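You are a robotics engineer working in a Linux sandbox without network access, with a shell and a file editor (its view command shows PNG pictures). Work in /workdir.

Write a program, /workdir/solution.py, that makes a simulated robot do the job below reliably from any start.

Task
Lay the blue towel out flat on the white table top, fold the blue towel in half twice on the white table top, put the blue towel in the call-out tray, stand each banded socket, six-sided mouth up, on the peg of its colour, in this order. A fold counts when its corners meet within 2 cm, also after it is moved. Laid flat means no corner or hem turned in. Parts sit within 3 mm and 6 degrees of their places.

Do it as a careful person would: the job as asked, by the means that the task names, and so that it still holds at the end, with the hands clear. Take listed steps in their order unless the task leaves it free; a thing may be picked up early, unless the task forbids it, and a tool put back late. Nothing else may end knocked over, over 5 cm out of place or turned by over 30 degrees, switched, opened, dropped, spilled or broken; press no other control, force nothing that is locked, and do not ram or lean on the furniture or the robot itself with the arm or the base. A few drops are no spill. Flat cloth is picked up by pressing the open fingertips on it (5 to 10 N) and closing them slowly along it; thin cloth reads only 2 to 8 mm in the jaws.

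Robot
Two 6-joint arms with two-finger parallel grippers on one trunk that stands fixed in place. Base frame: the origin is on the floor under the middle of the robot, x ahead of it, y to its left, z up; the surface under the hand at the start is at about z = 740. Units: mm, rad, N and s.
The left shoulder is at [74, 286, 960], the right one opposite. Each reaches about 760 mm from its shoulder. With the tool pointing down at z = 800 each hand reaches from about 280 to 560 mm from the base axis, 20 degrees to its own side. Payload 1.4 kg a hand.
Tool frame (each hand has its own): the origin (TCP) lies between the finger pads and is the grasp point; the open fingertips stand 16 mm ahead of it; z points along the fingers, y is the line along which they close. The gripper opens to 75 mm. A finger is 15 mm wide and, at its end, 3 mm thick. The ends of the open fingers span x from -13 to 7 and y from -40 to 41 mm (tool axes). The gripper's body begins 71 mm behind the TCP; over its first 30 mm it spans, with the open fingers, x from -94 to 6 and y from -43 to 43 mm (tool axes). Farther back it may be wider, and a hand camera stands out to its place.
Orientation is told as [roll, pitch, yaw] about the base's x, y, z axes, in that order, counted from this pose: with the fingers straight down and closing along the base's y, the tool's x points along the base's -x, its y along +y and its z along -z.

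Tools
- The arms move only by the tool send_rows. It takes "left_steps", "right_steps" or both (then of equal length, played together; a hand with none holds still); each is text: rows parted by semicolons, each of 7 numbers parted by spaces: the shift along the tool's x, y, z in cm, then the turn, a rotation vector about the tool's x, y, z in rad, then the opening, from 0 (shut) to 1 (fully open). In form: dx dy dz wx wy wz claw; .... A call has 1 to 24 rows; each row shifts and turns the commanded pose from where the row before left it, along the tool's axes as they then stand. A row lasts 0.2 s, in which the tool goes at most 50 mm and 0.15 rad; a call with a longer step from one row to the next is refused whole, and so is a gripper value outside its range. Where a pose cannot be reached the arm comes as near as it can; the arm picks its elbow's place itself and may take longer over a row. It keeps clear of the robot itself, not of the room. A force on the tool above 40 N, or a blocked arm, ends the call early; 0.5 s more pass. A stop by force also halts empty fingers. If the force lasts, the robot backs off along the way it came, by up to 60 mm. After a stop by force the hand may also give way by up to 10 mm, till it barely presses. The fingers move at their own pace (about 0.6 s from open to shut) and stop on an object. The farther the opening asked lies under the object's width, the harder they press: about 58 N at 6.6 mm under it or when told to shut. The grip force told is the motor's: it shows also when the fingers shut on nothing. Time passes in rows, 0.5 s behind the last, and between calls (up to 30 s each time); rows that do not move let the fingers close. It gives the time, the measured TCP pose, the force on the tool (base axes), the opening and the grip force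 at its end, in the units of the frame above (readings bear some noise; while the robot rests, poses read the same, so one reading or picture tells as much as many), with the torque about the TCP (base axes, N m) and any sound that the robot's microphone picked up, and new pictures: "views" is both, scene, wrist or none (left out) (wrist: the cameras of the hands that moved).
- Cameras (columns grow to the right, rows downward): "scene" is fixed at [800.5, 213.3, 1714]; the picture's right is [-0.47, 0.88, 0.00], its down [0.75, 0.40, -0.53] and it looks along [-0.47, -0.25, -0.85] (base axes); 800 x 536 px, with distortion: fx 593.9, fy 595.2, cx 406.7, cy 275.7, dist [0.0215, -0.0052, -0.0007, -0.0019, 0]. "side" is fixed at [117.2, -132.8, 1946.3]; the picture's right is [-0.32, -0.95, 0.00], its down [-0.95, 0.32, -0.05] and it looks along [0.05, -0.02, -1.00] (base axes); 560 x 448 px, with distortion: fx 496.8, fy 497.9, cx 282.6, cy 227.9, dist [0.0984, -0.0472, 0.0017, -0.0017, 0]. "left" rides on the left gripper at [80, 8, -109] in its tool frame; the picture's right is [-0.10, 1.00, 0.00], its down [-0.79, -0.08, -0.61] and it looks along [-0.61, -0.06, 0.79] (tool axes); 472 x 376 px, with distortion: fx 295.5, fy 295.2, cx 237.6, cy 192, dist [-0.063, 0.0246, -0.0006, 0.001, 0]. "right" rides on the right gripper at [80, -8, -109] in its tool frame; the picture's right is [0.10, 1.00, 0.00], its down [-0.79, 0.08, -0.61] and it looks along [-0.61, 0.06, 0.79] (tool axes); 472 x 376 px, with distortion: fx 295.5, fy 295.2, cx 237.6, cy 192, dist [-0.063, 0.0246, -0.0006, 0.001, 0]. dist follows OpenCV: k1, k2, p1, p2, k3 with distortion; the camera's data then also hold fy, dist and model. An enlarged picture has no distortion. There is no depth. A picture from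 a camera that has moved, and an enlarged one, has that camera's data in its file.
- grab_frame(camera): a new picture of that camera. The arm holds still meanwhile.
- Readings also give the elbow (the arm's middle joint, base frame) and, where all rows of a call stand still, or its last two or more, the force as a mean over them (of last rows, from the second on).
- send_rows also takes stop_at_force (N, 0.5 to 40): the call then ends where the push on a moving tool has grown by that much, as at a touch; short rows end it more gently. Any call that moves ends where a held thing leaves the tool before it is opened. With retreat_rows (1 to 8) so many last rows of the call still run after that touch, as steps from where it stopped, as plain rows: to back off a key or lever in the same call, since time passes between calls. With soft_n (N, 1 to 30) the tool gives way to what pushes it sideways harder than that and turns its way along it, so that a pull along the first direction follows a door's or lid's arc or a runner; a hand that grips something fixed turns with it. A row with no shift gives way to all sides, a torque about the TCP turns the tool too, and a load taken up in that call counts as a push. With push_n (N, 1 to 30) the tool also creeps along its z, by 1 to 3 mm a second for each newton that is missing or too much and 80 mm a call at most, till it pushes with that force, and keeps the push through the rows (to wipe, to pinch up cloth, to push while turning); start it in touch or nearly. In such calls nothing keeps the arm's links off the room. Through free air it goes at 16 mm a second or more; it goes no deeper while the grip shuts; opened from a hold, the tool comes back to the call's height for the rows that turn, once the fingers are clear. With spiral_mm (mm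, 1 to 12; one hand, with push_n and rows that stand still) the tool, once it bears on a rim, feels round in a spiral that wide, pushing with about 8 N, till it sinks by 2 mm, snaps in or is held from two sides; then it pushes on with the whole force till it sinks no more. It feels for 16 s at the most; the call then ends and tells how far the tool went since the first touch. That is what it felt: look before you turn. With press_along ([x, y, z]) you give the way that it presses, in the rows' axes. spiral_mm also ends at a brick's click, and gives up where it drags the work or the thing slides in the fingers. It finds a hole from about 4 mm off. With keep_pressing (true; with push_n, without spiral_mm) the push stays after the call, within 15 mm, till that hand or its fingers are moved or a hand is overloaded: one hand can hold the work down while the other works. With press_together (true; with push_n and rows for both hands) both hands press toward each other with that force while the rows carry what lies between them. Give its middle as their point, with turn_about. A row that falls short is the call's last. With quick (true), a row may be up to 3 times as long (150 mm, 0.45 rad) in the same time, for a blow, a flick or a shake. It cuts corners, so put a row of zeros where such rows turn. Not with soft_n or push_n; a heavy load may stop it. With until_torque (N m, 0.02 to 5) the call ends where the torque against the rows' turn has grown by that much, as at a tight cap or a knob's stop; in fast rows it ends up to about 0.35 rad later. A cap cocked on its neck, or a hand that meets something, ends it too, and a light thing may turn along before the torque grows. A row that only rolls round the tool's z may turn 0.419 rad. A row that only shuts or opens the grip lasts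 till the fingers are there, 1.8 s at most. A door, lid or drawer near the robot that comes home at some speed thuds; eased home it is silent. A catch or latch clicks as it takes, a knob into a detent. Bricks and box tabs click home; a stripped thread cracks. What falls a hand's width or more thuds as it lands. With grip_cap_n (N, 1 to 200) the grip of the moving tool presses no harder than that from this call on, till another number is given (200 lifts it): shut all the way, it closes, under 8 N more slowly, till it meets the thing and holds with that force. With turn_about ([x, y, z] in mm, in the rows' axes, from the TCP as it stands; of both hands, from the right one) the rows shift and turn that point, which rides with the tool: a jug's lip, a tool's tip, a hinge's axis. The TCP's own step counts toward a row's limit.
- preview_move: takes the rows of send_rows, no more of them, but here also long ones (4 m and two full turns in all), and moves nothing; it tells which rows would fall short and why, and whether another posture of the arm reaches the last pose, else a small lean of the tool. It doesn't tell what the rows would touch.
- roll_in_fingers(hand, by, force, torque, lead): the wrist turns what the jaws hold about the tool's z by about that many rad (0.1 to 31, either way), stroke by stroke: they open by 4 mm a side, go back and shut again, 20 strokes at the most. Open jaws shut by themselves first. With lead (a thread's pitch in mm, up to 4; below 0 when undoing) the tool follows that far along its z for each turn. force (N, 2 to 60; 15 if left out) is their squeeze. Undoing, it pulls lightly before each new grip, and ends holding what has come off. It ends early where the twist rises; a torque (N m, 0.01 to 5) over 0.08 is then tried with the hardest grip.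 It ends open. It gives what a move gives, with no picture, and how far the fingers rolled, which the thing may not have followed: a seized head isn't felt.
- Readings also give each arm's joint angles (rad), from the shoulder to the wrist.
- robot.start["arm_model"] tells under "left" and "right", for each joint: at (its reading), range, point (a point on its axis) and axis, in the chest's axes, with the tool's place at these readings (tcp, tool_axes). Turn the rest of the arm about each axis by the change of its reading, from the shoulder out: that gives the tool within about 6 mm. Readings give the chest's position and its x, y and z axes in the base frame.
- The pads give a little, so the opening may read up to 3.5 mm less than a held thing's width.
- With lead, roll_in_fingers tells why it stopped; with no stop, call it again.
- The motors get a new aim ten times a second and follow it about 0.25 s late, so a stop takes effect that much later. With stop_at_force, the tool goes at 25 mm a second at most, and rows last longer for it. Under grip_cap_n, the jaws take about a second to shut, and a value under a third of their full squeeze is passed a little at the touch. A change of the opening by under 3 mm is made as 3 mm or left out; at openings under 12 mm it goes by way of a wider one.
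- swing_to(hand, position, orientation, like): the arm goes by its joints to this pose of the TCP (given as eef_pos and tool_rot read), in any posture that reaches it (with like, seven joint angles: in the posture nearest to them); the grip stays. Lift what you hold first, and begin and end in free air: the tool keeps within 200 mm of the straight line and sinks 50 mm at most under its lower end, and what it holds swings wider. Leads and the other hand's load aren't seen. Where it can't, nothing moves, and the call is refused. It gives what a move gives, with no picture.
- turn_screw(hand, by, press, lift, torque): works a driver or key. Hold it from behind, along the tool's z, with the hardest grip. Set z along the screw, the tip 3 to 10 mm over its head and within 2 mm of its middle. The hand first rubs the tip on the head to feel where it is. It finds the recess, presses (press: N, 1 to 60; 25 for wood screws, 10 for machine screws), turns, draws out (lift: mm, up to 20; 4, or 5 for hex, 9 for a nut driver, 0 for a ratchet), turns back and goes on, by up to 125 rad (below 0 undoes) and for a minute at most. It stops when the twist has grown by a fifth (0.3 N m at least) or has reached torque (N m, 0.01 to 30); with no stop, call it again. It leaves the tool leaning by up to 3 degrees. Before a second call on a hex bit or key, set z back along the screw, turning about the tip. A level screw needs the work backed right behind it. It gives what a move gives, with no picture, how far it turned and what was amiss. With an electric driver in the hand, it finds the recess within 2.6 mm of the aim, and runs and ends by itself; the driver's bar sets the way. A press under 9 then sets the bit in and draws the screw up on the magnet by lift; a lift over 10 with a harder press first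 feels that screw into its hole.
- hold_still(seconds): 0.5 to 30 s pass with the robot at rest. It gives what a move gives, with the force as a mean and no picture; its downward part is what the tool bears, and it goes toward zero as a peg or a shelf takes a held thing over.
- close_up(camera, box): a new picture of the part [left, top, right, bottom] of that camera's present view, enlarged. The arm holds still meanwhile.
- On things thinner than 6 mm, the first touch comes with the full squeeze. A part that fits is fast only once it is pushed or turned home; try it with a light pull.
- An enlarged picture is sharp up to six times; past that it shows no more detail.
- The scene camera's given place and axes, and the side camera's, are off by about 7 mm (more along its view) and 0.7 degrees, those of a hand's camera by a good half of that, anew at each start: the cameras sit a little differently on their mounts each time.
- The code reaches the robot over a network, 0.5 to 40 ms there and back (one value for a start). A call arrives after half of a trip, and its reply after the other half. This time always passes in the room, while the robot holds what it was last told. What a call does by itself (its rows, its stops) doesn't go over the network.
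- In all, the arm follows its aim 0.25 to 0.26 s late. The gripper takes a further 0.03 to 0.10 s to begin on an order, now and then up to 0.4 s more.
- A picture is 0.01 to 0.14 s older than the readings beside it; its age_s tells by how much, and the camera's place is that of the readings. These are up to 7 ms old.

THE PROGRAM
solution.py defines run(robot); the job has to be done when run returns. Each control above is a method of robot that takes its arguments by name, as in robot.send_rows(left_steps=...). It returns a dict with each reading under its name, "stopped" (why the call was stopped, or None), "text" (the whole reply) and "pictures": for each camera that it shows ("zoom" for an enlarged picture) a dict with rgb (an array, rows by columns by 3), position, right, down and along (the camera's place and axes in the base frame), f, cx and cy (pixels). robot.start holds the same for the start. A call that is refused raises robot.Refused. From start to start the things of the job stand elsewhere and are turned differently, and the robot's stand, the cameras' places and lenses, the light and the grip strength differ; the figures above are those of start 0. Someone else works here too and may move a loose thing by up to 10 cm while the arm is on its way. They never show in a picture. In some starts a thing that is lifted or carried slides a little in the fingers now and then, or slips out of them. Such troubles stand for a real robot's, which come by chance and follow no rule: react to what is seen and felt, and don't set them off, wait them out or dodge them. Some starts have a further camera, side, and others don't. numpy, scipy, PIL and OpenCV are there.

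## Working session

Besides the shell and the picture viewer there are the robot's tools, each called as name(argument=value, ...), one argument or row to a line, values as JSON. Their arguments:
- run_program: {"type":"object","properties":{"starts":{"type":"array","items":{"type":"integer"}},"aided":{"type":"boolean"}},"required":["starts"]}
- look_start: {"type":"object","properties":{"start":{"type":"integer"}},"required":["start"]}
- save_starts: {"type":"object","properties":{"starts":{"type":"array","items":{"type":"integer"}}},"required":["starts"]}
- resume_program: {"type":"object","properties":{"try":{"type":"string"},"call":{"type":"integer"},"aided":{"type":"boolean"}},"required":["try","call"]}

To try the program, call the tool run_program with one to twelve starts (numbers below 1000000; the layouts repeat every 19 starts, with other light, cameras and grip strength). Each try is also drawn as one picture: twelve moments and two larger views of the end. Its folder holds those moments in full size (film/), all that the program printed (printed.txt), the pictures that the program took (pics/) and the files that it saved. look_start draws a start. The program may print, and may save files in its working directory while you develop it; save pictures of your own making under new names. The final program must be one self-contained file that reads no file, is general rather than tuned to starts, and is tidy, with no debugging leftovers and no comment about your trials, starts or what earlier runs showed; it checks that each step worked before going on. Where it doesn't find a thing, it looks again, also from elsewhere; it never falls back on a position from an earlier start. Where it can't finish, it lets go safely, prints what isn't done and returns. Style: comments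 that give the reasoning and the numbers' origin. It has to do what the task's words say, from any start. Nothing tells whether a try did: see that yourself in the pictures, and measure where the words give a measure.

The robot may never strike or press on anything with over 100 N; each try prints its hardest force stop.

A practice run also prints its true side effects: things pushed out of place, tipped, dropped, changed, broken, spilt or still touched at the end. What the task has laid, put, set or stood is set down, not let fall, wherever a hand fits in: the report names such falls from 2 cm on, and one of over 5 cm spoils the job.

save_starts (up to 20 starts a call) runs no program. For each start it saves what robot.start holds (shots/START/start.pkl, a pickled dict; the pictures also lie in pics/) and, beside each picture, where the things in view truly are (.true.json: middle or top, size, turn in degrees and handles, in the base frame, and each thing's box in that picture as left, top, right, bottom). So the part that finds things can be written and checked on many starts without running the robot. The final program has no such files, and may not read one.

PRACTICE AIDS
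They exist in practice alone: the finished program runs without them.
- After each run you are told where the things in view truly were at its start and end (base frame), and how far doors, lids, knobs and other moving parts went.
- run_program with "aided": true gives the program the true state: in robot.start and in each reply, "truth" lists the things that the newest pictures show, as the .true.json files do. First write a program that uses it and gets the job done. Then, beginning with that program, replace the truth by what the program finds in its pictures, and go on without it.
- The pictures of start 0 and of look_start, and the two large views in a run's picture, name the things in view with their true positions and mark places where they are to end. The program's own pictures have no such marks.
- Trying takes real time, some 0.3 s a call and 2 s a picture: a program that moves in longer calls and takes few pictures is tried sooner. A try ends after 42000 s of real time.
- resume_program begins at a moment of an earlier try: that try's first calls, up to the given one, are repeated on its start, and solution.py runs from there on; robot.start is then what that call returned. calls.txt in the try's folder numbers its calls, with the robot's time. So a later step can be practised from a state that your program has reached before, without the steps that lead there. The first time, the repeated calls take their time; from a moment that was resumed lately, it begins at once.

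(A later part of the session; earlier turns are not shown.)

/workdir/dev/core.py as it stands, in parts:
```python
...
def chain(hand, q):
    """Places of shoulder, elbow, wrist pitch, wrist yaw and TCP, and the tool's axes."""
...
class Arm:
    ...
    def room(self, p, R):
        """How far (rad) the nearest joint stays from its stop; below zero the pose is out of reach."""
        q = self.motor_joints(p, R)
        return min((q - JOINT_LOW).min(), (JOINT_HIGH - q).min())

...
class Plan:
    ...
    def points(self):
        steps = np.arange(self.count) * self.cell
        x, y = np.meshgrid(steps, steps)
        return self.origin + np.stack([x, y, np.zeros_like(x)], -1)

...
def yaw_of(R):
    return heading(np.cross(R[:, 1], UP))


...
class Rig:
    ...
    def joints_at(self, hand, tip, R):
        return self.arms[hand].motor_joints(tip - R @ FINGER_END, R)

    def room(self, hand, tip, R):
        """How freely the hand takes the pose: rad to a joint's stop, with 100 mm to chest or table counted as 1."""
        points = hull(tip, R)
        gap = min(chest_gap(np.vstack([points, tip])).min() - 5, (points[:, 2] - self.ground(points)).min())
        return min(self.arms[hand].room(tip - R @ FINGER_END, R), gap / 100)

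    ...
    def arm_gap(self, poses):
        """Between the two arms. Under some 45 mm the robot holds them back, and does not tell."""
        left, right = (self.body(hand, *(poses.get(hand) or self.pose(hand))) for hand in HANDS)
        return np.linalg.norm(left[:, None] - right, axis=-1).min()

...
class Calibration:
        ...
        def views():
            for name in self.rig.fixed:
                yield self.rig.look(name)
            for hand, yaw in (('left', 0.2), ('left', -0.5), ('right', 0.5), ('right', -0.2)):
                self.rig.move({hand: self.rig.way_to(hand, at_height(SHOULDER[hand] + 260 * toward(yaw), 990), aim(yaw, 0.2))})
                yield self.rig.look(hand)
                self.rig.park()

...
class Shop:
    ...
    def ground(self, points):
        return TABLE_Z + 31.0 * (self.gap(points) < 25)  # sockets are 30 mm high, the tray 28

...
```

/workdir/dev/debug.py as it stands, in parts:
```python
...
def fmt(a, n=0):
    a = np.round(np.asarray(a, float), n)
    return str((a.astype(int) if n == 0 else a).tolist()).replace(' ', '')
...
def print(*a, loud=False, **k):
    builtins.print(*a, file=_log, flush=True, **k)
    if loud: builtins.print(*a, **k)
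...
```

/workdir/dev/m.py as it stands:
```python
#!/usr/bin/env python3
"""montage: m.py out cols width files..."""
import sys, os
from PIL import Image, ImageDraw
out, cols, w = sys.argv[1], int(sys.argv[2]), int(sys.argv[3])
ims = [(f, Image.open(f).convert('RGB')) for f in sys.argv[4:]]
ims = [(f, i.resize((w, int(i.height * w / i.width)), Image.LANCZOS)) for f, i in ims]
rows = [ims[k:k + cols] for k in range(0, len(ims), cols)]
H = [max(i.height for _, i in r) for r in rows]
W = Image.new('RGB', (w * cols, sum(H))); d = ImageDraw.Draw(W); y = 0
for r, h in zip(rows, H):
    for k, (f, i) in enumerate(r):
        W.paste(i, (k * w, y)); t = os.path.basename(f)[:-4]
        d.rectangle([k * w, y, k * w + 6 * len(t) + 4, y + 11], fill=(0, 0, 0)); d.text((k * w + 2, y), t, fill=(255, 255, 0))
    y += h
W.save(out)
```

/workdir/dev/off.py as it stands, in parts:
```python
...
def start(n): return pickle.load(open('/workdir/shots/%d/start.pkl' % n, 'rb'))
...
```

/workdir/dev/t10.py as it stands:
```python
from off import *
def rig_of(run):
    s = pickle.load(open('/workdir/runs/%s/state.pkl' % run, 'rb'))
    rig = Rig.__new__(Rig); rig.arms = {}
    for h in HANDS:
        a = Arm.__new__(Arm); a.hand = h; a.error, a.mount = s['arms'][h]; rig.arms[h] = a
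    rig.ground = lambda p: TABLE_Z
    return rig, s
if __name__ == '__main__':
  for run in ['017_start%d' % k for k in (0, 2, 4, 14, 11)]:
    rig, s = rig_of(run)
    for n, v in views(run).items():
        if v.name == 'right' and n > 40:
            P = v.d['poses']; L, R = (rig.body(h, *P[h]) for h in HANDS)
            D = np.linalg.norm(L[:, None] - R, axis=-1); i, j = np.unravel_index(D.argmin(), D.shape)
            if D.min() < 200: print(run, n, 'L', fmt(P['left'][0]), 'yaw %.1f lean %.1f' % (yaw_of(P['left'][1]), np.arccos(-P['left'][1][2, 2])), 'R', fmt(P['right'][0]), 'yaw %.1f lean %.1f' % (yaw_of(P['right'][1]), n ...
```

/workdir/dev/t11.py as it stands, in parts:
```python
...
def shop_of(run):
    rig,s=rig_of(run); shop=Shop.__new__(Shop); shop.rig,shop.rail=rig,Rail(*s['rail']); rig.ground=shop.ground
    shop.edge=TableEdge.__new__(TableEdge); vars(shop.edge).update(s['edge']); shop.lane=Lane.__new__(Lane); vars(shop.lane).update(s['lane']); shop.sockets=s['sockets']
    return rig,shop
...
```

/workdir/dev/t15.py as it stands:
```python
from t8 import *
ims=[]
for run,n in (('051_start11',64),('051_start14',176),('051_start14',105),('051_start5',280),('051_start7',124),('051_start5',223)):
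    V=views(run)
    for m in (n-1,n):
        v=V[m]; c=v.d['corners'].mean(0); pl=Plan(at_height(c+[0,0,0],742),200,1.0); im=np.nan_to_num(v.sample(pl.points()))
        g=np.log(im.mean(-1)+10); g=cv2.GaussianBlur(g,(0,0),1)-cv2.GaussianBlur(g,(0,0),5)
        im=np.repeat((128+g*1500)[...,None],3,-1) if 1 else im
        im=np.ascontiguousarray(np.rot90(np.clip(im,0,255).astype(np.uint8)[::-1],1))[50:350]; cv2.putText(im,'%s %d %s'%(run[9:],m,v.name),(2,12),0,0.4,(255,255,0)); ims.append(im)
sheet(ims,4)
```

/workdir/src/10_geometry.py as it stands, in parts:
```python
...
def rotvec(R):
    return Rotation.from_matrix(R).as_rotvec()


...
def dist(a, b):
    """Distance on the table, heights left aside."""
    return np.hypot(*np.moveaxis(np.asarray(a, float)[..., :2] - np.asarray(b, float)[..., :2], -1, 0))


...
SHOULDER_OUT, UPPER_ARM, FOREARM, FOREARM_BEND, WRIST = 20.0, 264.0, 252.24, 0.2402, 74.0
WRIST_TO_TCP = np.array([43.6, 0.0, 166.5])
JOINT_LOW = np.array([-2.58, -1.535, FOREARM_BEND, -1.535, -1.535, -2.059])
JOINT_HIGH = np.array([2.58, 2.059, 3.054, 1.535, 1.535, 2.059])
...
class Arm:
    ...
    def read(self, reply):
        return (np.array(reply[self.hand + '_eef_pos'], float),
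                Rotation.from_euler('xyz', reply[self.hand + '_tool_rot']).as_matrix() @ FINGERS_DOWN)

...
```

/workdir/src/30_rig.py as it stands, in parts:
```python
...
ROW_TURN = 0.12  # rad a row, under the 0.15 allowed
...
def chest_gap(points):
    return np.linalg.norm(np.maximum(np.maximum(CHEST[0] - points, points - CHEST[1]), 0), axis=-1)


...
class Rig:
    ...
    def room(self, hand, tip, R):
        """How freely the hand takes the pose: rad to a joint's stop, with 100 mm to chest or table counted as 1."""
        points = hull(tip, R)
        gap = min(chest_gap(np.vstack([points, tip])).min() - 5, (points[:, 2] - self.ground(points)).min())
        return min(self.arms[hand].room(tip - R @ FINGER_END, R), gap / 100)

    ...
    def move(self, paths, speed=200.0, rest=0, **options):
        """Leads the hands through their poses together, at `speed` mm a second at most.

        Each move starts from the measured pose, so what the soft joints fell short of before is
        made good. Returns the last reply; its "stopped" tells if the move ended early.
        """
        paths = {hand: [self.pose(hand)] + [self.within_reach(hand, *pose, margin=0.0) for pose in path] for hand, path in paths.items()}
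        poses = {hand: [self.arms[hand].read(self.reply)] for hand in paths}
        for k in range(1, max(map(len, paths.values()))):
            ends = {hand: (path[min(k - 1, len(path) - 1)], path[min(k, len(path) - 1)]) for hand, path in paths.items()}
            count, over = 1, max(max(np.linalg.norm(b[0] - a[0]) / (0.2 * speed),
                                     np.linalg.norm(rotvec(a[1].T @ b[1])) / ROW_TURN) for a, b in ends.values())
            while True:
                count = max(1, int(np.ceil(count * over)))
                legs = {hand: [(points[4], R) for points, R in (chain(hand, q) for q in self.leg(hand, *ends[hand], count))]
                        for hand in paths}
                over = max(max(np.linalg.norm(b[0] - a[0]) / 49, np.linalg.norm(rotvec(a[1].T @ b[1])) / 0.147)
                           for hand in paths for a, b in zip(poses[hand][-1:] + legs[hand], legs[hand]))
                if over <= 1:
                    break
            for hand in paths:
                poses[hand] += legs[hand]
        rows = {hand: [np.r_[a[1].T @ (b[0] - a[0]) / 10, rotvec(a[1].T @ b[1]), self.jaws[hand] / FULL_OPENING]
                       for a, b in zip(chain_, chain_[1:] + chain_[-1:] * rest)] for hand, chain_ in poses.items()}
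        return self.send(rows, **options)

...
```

View /workdir/tmp/a.png

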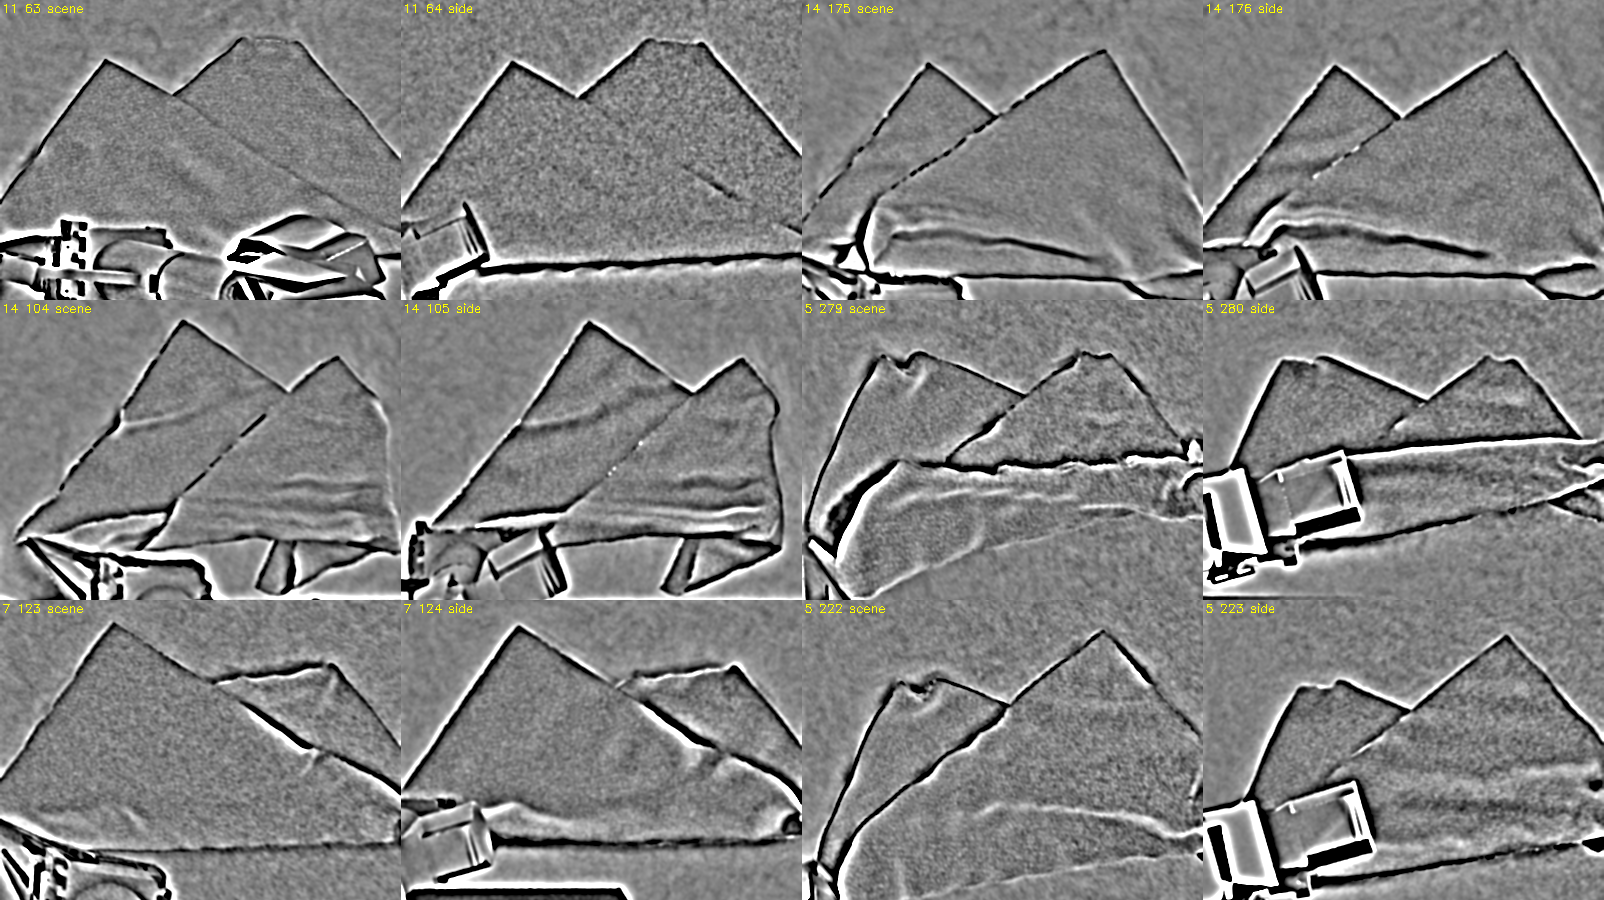

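```bash
cd /workdir
awk '/#8[6-9] |#9[0-9] |#10[0-9] |#11[0-3] /' runs/051_start3/log.txt | cut -c1-150 | head -24; echo; awk '/#7[0-9] |#8[0-5] /' runs/051_start11/log.txt | cut -c1-200 | tail -9; echo; awk '/#10[0-9] |#11[0-4] /' runs/051_start17/log.txt | cut -c1-200; grep -h "stopped\|ended\|left the" runs/051_start*/log.txt | cut -c1-200 | sed 's/.* g[0-9]* //' | cut -c1-60 | sort | uniq -c
```

```text
  #87 t167 r24 r [425,-236,875] F[-4,-1,-1] o74.6 g0 
  #88 t169 r5 r [445,-188,805] F[0,0,2] o74.6 g0 
  #90 t170 r1 r [447,-188,784] F[-2,0,0] o47.8 g0 
  #91 t171 r3 r [447,-188,755] F[1,0,2] o47.8 g0 
  #92 t172 r1 r [446,-188,747] F[-2,0,3] o47.8 g0 
  #93 t174 r8 r [446,-188,739] F[-2,-1,9] o47.8 g0 
  #94 t182 r10 r [441,-191,742] F[-2,1,10] o6.1 g9 
  #95 t183 r2 r [444,-191,758] F[4,1,-1] o2.0 g58 
  #96 t189 r24 r [374,-205,1423] F[0,1,3] o2.0 g57 
  #97 t190 r2 r [374,-206,1497] F[-1,1,-5] o2.0 g57 
  #98 t195 r24 l [278,44,1033] F[-1,1,1] o75.0 g0 
  #99 t196 r3 l [256,-21,1047] F[-1,1,-1] o75.0 g0 
  #101 t199 r7 l [264,-86,1105] F[-3,3,-2] o75.0 g0 
  #103 t201 r11 l [135,-157,1102] F[0,3,-1] o75.0 g0 
  #105 t207 r24 l [173,499,955] F[0,-1,0] o75.0 g0 
  #106 t208 r4 l [54,558,946] F[1,-4,-2] o75.0 g0 
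  #107 t213 r24 r [307,-262,945] F[0,0,2] o2.0 g57 
  #108 t215 r8 r [284,-281,758] F[-2,0,2] o2.0 g57 
  #109 t217 r2 r [284,-281,758] F[0,0,1] o47.6 g0 
  #110 t218 r3 r [285,-281,808] F[0,0,-2] o47.6 g0 
  #111 t222 r18 r [51,-558,950] F[0,3,-2] o74.6 g0 

  #74 t141 r12 r [344,-367,1185] F[-1,1,-2] o2.2 g54 
  #75 t144 r12 r [344,-380,1187] F[0,3,-3] o2.2 g54 
  #76 t147 r12 r [343,-386,1188] F[0,4,-3] o2.2 g54 
  #78 t152 r24 l [469,-13,830] F[-9,5,0] o1.8 g55 | r [468,-380,833] F[-6,3,0] o2.2 g54 
  #79 t154 r5 l [423,-13,760] F[-6,4,1] o1.8 g54 | r [418,-379,764] F[5,2,-1] o2.2 g54 
  #80 t155 r2 l [418,-1,761] F[2,0,0] o48.2 g0 | r [420,-388,763] F[-2,1,0] o47.7 g0 
  #81 t156 r3 l [417,-1,810] F[-1,0,-2] o48.2 g0 | r [420,-388,813] F[2,0,-2] o47.7 g0 
  #82 t161 r24 l [197,519,941] F[3,4,1] o75.0 g0 | r [137,-555,934] F[1,-1,0] o74.8 g0 
  #83 t163 r6 l [52,559,949] F[1,-4,-2] o75.0 g0 | r [51,-560,949] F[1,3,-2] o74.8 g0 

  #101 t220 r24 l [360,10,887] F[-5,4,0] o75.1 g0 
  #102 t222 r7 l [327,-154,809] F[-4,7,0] o75.1 g0 
  #104 t228 r24 l [225,500,951] F[2,3,1] o75.1 g0 
  #105 t229 r6 l [54,562,961] F[0,-4,-2] o75.1 g0 
  #108 t235 r24 l [362,12,888] F[-6,5,-2] o75.1 g0 
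  #109 t237 r7 l [327,-157,805] F[-2,6,2] o75.1 g0 
  #111 t242 r24 l [228,501,952] F[4,3,1] o75.1 g0 
  #112 t244 r6 l [54,563,963] F[0,-5,-3] o75.1 g0 
      1 stopped in row 11 (left hand): the arm was blocked (forearm 
      1 stopped in row 2 (right hand): the arm was blocked; the comm
      2 stopped in row 2 (right hand): the held thing left the tool;
      1 stopped in row 4 (right hand): the force on the tool passed 
      2 stopped in row 6 (right hand): the held thing left the tool;
      3 stopped in row 7 (right hand): the held thing left the tool;
      2 stopped in row 8 (left hand): the held thing left the tool; 
      3 stopped in row 8 (right hand): the held thing left the tool;
      1 stopped in row 9 (right hand): the held thing left the tool;
```

```bash
cd /workdir && grep -B2 -A1 "was blocked\|force on the tool" runs/051_start*/log.txt | cut -c6-240; grep -h "blocked" runs/051_start*/calls.txt | cut -c1-300
```

```text
051_start18/log.txt-flat? short by [371,63,351,52] area 0.156 blunt [12,3,12,3]
051_start18/log.txt-  #33 t65 r24 r [464,130,845] F[-6,-10,-2] o75.1 g0 
051_start18/log.txt:  #34 t66 r2 r [465,131,817] F[-4,-6,1] o75.1 g0 stopped in row 2 (right hand): the arm was blocked; the commanded pose is now the measured one
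051_start18/log.txt-FAILED

051_start18/log.txt-  #52 t107 r3 l [257,1,1045] F[-2,1,-2] o75.1 g0 
051_start18/log.txt-  #54 t109 r7 l [331,-30,1007] F[-4,3,0] o75.1 g0 
051_start18/log.txt:  #56 t112 r11 l [170,-120,1006] F[0,-2,-1] o75.1 g0 stopped in row 11 (left hand): the arm was blocked (forearm on the robot's body); the commanded pose is now th
051_start18/log.txt-  #58 t114 r5 l [275,-140,990] F[-1,2,1] o75.1 g0 

051_start18/log.txt-  #286 t643 r21 r [453,-19,802] F[-7,-4,-1] o75.1 g0 
051_start18/log.txt-  #288 t644 r1 r [482,-15,790] F[-9,-6,0] o48.1 g0 
051_start18/log.txt:  #289 t646 r6 r [501,-2,815] F[5,4,-1] o75.1 g0 stopped in row 4 (right hand): the force on the tool passed its limit at 40 N (the readings are from after the
051_start18/log.txt-FAILED
```

```bash
cd /workdir && grep -B9 -A3 "force on the tool" runs/051_start18/log.txt | cut -c1-170; grep -o "pictures.*" runs/051_start18/calls.txt | head -1; sed -n '34p;56p' runs/051_start18/calls.txt | cut -c1-250; python3 dev/m.py tmp/a.png 3 520 runs/051_start18/v287_right.png $(ls runs/051_start18/v28[3-5]*.png | tail -2)
```

```text
  #280 t632 r2 r [237,-295,940] F[-1,1,-1] o48.3 g0 
  #281 t633 r3 r [237,-295,989] F[-2,1,-3] o48.3 g0 
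  #282 t635 r9 r [56,-559,953] F[-1,3,-2] o75.1 g0 
  #283 t638 r8 l [235,1,939] F[4,-3,1] o1.9 g8 
survey at 285 2
     towel [[236,1,925],[256,-152,760],[433,-282,741],[490,9,741]] 0.55 top 971.0 apart ['226', '391']
hem end [486,10,742] dist 251 41.23105625617661
  #286 t643 r21 r [453,-19,802] F[-7,-4,-1] o75.1 g0 
  #288 t644 r1 r [482,-15,790] F[-9,-6,0] o48.1 g0 
  #289 t646 r6 r [501,-2,815] F[5,4,-1] o75.1 g0 stopped in row 4 (right hand): the force on the tool passed its limit at 40 N (the readings are from after the
FAILED
  #290 t650 r22 r [54,-560,945] F[0,-2,1] o75.1 g0 
  #291 t653 r9 l [276,-82,758] F[-4,8,2] o1.9 g8 
34 66.2 s send_rows
56 111.8 s send_rows
```

View /workdir/tmp/a.png

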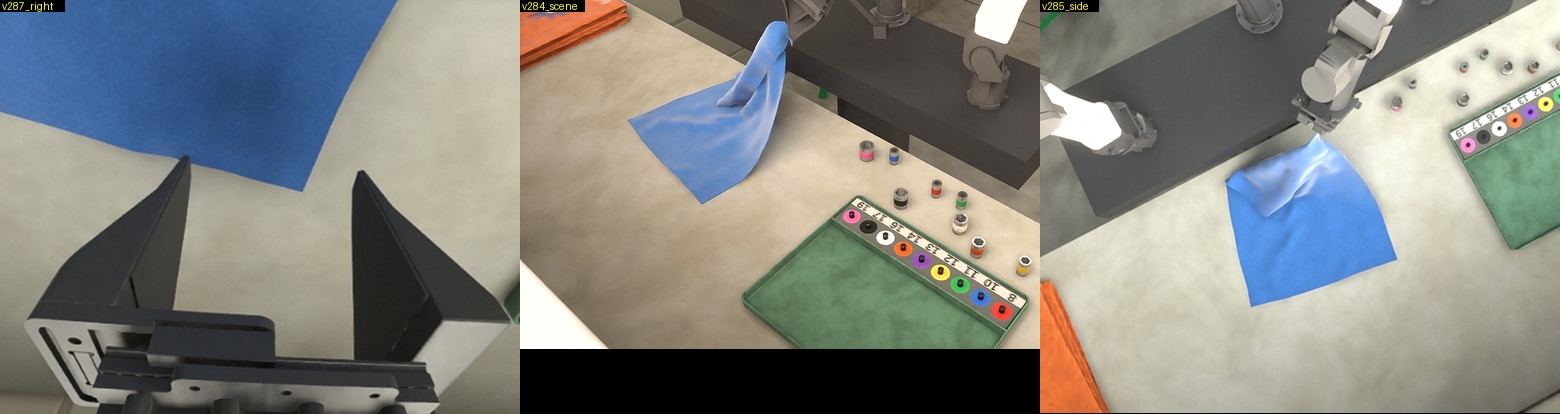

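```bash
cd /workdir/dev && cat > t16.py <<'E'
from t11 import *
rig,shop=shop_of('051_start18')
V=views('051_start18')
for n in (287,55,57,53):
    v=V[n]; P=v.d['poses']; h=v.name; q=rig.joints_at(h,*P[h]); print(n,h,fmt(P[h][0]),'yaw %.2f lean %.2f'%(yaw_of(P[h][1]),np.arccos(-P[h][1][2,2])),'q',fmt(q,2),'room %.2f'%rig.room(h,*P[h]),'gap %.0f'%rig.arm_gap(P), fmt(chain(h,q)[0]))
P=dict(V[287].d['poses']); R=P['right'][1]
for tip in ([482,-15,790],[482,-15,754]):
    P['right']=(np.array(tip,float),R); q=rig.joints_at('right',*P['right']); print(fmt(q,2),rig.room('right',*P['right']),rig.arm_gap(P))
E
python3 t16.py; grep -A12 '"arm_model"\|arm_model' /dev/null; python3 - <<'E'
import pickle
s=pickle.load(open('/workdir/shots/18/start.pkl','rb')); m=s['arm_model']['right']
print([ (j['range']) for j in m['joints']] if 'joints' in m else m)
E
ls ../runs/051_start18/film | head -20
```

```text
287 right [453,-19,802] yaw 0.05 lean 0.00 q [0.6,1.11,0.69,1.22,0.04,0.56] room 0.31 gap 124 [[76,-289,960],[271,-154,1077],[479,-11,1078],[486,-6,1005],[454,9,836]]
55 left [331,-30,1007] yaw -1.58 lean 1.50 q [-0.47,0.07,2.37,-0.67,-1.12,0.14] room 0.42 gap 350 [[78,291,960],[95,282,1223],[276,190,1074],[340,157,1060],[334,-5,1002]]
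57 left [170,-120,1006] yaw -0.56 lean 1.50 q [-1.66,0.11,2.33,-0.68,1.08,-0.14] room 0.46 gap 184 [[58,280,960],[55,250,1222],[37,48,1072],[30,-24,1058],[166,-112,999]]
53 left [257,1,1045] yaw -0.98 lean 1.50 q [-0.95,-0.64,2.71,-0.39,-0.05,-0.01] room 0.35 gap 336 [[72,284,960],[-19,411,1172],[122,213,1108],[165,153,1099],[251,18,1037]]
[0.58,1.41,0.16,1.46,0.04,0.54] -0.08177951520899879 152.99988684760243
[0.58,1.46,0.2,1.38,0.04,0.54] -0.0441845545390816 160.48380193305755
{'at': [0.93899, 0.63949, 0.0, 1.06989, 1.42681, 1.57184, 0.93707], 'range': [[-2.58309, 3.01942], [-1.53589, 2.05949], [0.0, 0.0], [0.03491, 3.05433], [-1.53589, 1.53589], [0.03491, 3.10669], [-2.05949, 2.05949]], 'point': [[60.0, -300.0, -40.9], [71.8, -283.8, 0.0], [71.8, -283.8, 0.0], [164.8, -156.7, 211.8], [313.1, 45.8, 237.4], [336.6, 78.0, 163.6], [313.5, 46.2, 128.1]], 'axis': [[0.0, 0.0, 1.0], [-0.8069, 0.5906, 0.0], [0.0, 0.0, 0.0], [-0.8069, 0.5906, 0.0], [-0.8069, 0.5906, 0.0], [-0.5906, -0.8069, -0.0053], [0.004, 0.0037, -1.0]], 'slides': [False, False, False, False, False, False, False], 'tcp': [270.0, 46.6, -3.1], 'tool_axes': [[-1.0, -0.0019, -0.0041], [-0.0019, 1.0, 0.0036], [0.004, 0.0037, -1.0]]}
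00_0s.png
01_26s.png
02_72s.png
03_98s.png
04_141s.png
05_189s.png
06_261s.png
07_316s.png
08_415s.png
09_490s.png
10_623s.png
11_662s.png
```

```bash
cd /workdir && python3 - <<'E'
s=open('src/10_geometry.py').read()
s=s.replace("JOINT_LOW = np.array([-2.58, -1.535, FOREARM_BEND, -1.535, -1.535, -2.059])","# The elbow is kept 0.25 rad from straight, which costs 4 mm of reach: a stretched arm cannot tell forces.\nJOINT_LOW = np.array([-2.58, -1.535, FOREARM_BEND + 0.25, -1.535, -1.535, -2.059])")
open('src/10_geometry.py','w').write(s)
s=open('src/30_rig.py').read()
s=s.replace('''        gap = min(chest_gap(np.vstack([points, tip])).min() - 5, (points[:, 2] - self.ground(points)).min())
''','''        mast = dist(tip - 257 * R[:, 2], [0, 0]) - 130  # the wrist must stay off the post between the shoulders
        gap = min(chest_gap(np.vstack([points, tip])).min() - 5, (points[:, 2] - self.ground(points)).min(), mast)
''')
s=s.replace('''                over = max(max(np.linalg.norm(b[0] - a[0]) / 49, np.linalg.norm(rotvec(a[1].T @ b[1])) / 0.147)
''','''                over = max(max(np.linalg.norm(b[0] - a[0]) / 49, np.linalg.norm(rotvec(a[1].T @ b[1])) / 0.147) / scale
''').replace('''np.linalg.norm(rotvec(a[1].T @ b[1])) / ROW_TURN) for a, b in ends.values())''','''np.linalg.norm(rotvec(a[1].T @ b[1])) / ROW_TURN / scale) for a, b in ends.values())''')
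s=s.replace('''        poses = {hand: [self.arms[hand].read(self.reply)] for hand in paths}
''','''        poses = {hand: [self.arms[hand].read(self.reply)] for hand in paths}
        scale = 3 if options.get('quick') else 1
''')
open('src/30_rig.py','w').write(s)
E
grep -n "span\|near hem\|survey at" runs/051_start5/log.txt | sed -n '8,16p'; awk '/#14[0-9] |#15[0-9] /' runs/051_start5/log.txt | cut -c1-150; awk '/#14[0-9] |#15[0-9] /' runs/051_start12/log.txt | cut -c1-150 | head -10
```

```text
84:survey at 115 2
87:near hem [[270,-241,742],[327,-646,742]] 410 False
101:span 371.8428591006563
109:survey at 139 2
112:near hem [[305,-273,742],[338,-699,742]] 427 True
124:span 381.07669106854735
133:survey at 162 2
136:near hem [[173,-304,742],[212,-688,742]] 386 False
153:span 341.20649726905987
  #140 t288 r24 l [412,-28,886] F[-5,4,-2] o74.8 g0 
  #141 t290 r9 l [341,-289,804] F[4,-7,0] o74.8 g0 
  #143 t293 r11 r [369,-675,806] F[-4,5,1] o75.0 g0 
  #145 t294 r1 l [340,-298,786] F[-1,2,0] o47.6 g0 | r [371,-686,784] F[4,-4,-1] o47.8 g0 
  #146 t296 r3 l [341,-298,757] F[-4,7,2] o47.6 g0 | r [371,-688,754] F[6,-8,-3] o47.8 g0 
  #147 t296 r1 l [342,-297,746] F[-3,6,1] o47.6 g0 | r [372,-688,749] F[-4,6,2] o47.8 g0 
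  #148 t298 r8 l [344,-308,744] F[-2,4,8] o47.6 g0 
  #149 t301 r8 r [371,-687,739] F[4,-4,11] o47.8 g0 
  #150 t304 r10 l [348,-319,743] F[-1,1,10] o24.4 g0 | r [371,-684,738] F[1,-3,10] o23.7 g0 
  #151 t306 r2 l [343,-306,746] F[0,0,1] o2.1 g50 | r [372,-685,756] F[5,-6,-2] o2.3 g50 
  #152 t307 r10 l [342,-305,910] F[0,1,-2] o2.1 g50 | r [371,-685,936] F[-3,5,-3] o2.3 g50 
  #154 t313 r24 l [264,-300,795] F[-1,2,-1] o1.8 g50 | r [302,-678,795] F[4,-8,-1] o2.3 g50 
  #155 t314 r4 l [277,-298,754] F[-3,7,3] o1.8 g50 | r [313,-677,751] F[-1,0,3] o2.3 g50 
  #156 t316 r6 l [278,-303,747] F[0,-2,4] o1.8 g50 | r [313,-675,741] F[1,-2,4] o2.3 g51 
  #157 t319 r13 l [219,-319,751] F[7,-8,5] o55.2 g0 | r [245,-677,741] F[4,-2,10] o55.9 g0 
  #158 t320 r3 l [222,-308,795] F[3,9,-1] o55.4 g0 | r [241,-677,796] F[0,0,-1] o56.1 g0 
  #159 t326 r24 l [318,450,926] F[4,3,1] o75.0 g0 | r [52,-563,950] F[1,-3,1] o75.0 g0 
  #140 t275 r1 l [329,-2,748] F[-2,1,1] o48.0 g0 | r [339,-394,747] F[-1,1,2] o48.0 g0 
  #141 t277 r8 l [329,-2,739] F[-2,2,9] o48.0 g0 
  #142 t279 r8 r [339,-393,736] F[1,-1,7] o48.0 g0 
  #143 t283 r11 l [330,1,741] F[2,-2,2] o5.5 g0 | r [340,-389,737] F[2,-1,2] o5.5 g0 stopped in row 8 (right hand): the held thing left the tool; the 
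  #144 t285 r3 l [330,2,739] F[-1,0,10] o2.3 g60 | r [340,-389,736] F[-1,-1,9] o2.3 g60 
  #145 t286 r2 l [329,1,758] F[0,-1,-2] o2.2 g60 | r [339,-389,761] F[0,-2,-2] o2.3 g60 
  #146 t288 r10 l [343,-15,1047] F[1,-2,-1] o2.2 g60 | r [344,-404,1047] F[0,0,-2] o2.3 g60 
  #148 t294 r24 l [369,-15,825] F[-4,5,1] o2.2 g61 | r [368,-407,823] F[4,-1,-1] o2.3 g61 
  #149 t295 r3 l [310,-14,793] F[2,-4,-1] o2.2 g60 | r [309,-406,793] F[3,-2,-1] o2.3 g61 
  #150 t296 r4 l [319,-14,751] F[-2,2,2] o2.2 g60 | r [319,-406,751] F[0,-1,2] o2.3 g60 
```

```bash
cd /workdir && wc -l src/*.py dev/*.py
```

```text
   145 src/10_geometry.py
    80 src/20_view.py
   244 src/30_rig.py
   268 src/40_rail.py
    70 src/45_table.py
   153 src/50_outline.py
   188 src/60_towel.py
   220 src/62_lay.py
   185 src/64_fold.py
    37 src/80_job.py
    17 dev/cal1.py
    79 dev/cal2.py
    61 dev/cal3.py
    65 dev/cal4.py
  1587 dev/core.py
    90 dev/debug.py
    40 dev/kin.py
    60 dev/lib0.py
    16 dev/m.py
    17 dev/off.py
    23 dev/p10.py
    18 dev/p11.py
    21 dev/p12.py
    16 dev/p13.py
    33 dev/p14.py
    73 dev/p15.py
    14 dev/p16.py
    14 dev/p17.py
    36 dev/p18.py
    17 dev/p19.py
    73 dev/p20.py
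    30 dev/p21.py
    16 dev/p22.py
    10 dev/p23.py
    41 dev/p24.py
    10 dev/p6.py
    36 dev/p7.py
    48 dev/p8.py
    22 dev/p9.py
    75 dev/pc.py
    45 dev/probe1.py
    22 dev/probe2.py
    22 dev/probe3.py
    22 dev/probe4.py
     8 dev/probe5.py
     4 dev/q.py
    16 dev/sheet.py
    13 dev/t1.py
    16 dev/t10.py
    20 dev/t11.py
    35 dev/t12.py
    13 dev/t13.py
     6 dev/t14.py
    10 dev/t15.py
     8 dev/t16.py
     9 dev/t2.py
     8 dev/t3.py
    23 dev/t4.py
    11 dev/t5.py
    15 dev/t6.py
    10 dev/t7.py
    23 dev/t8.py
    17 dev/t9.py
  4624 total
```

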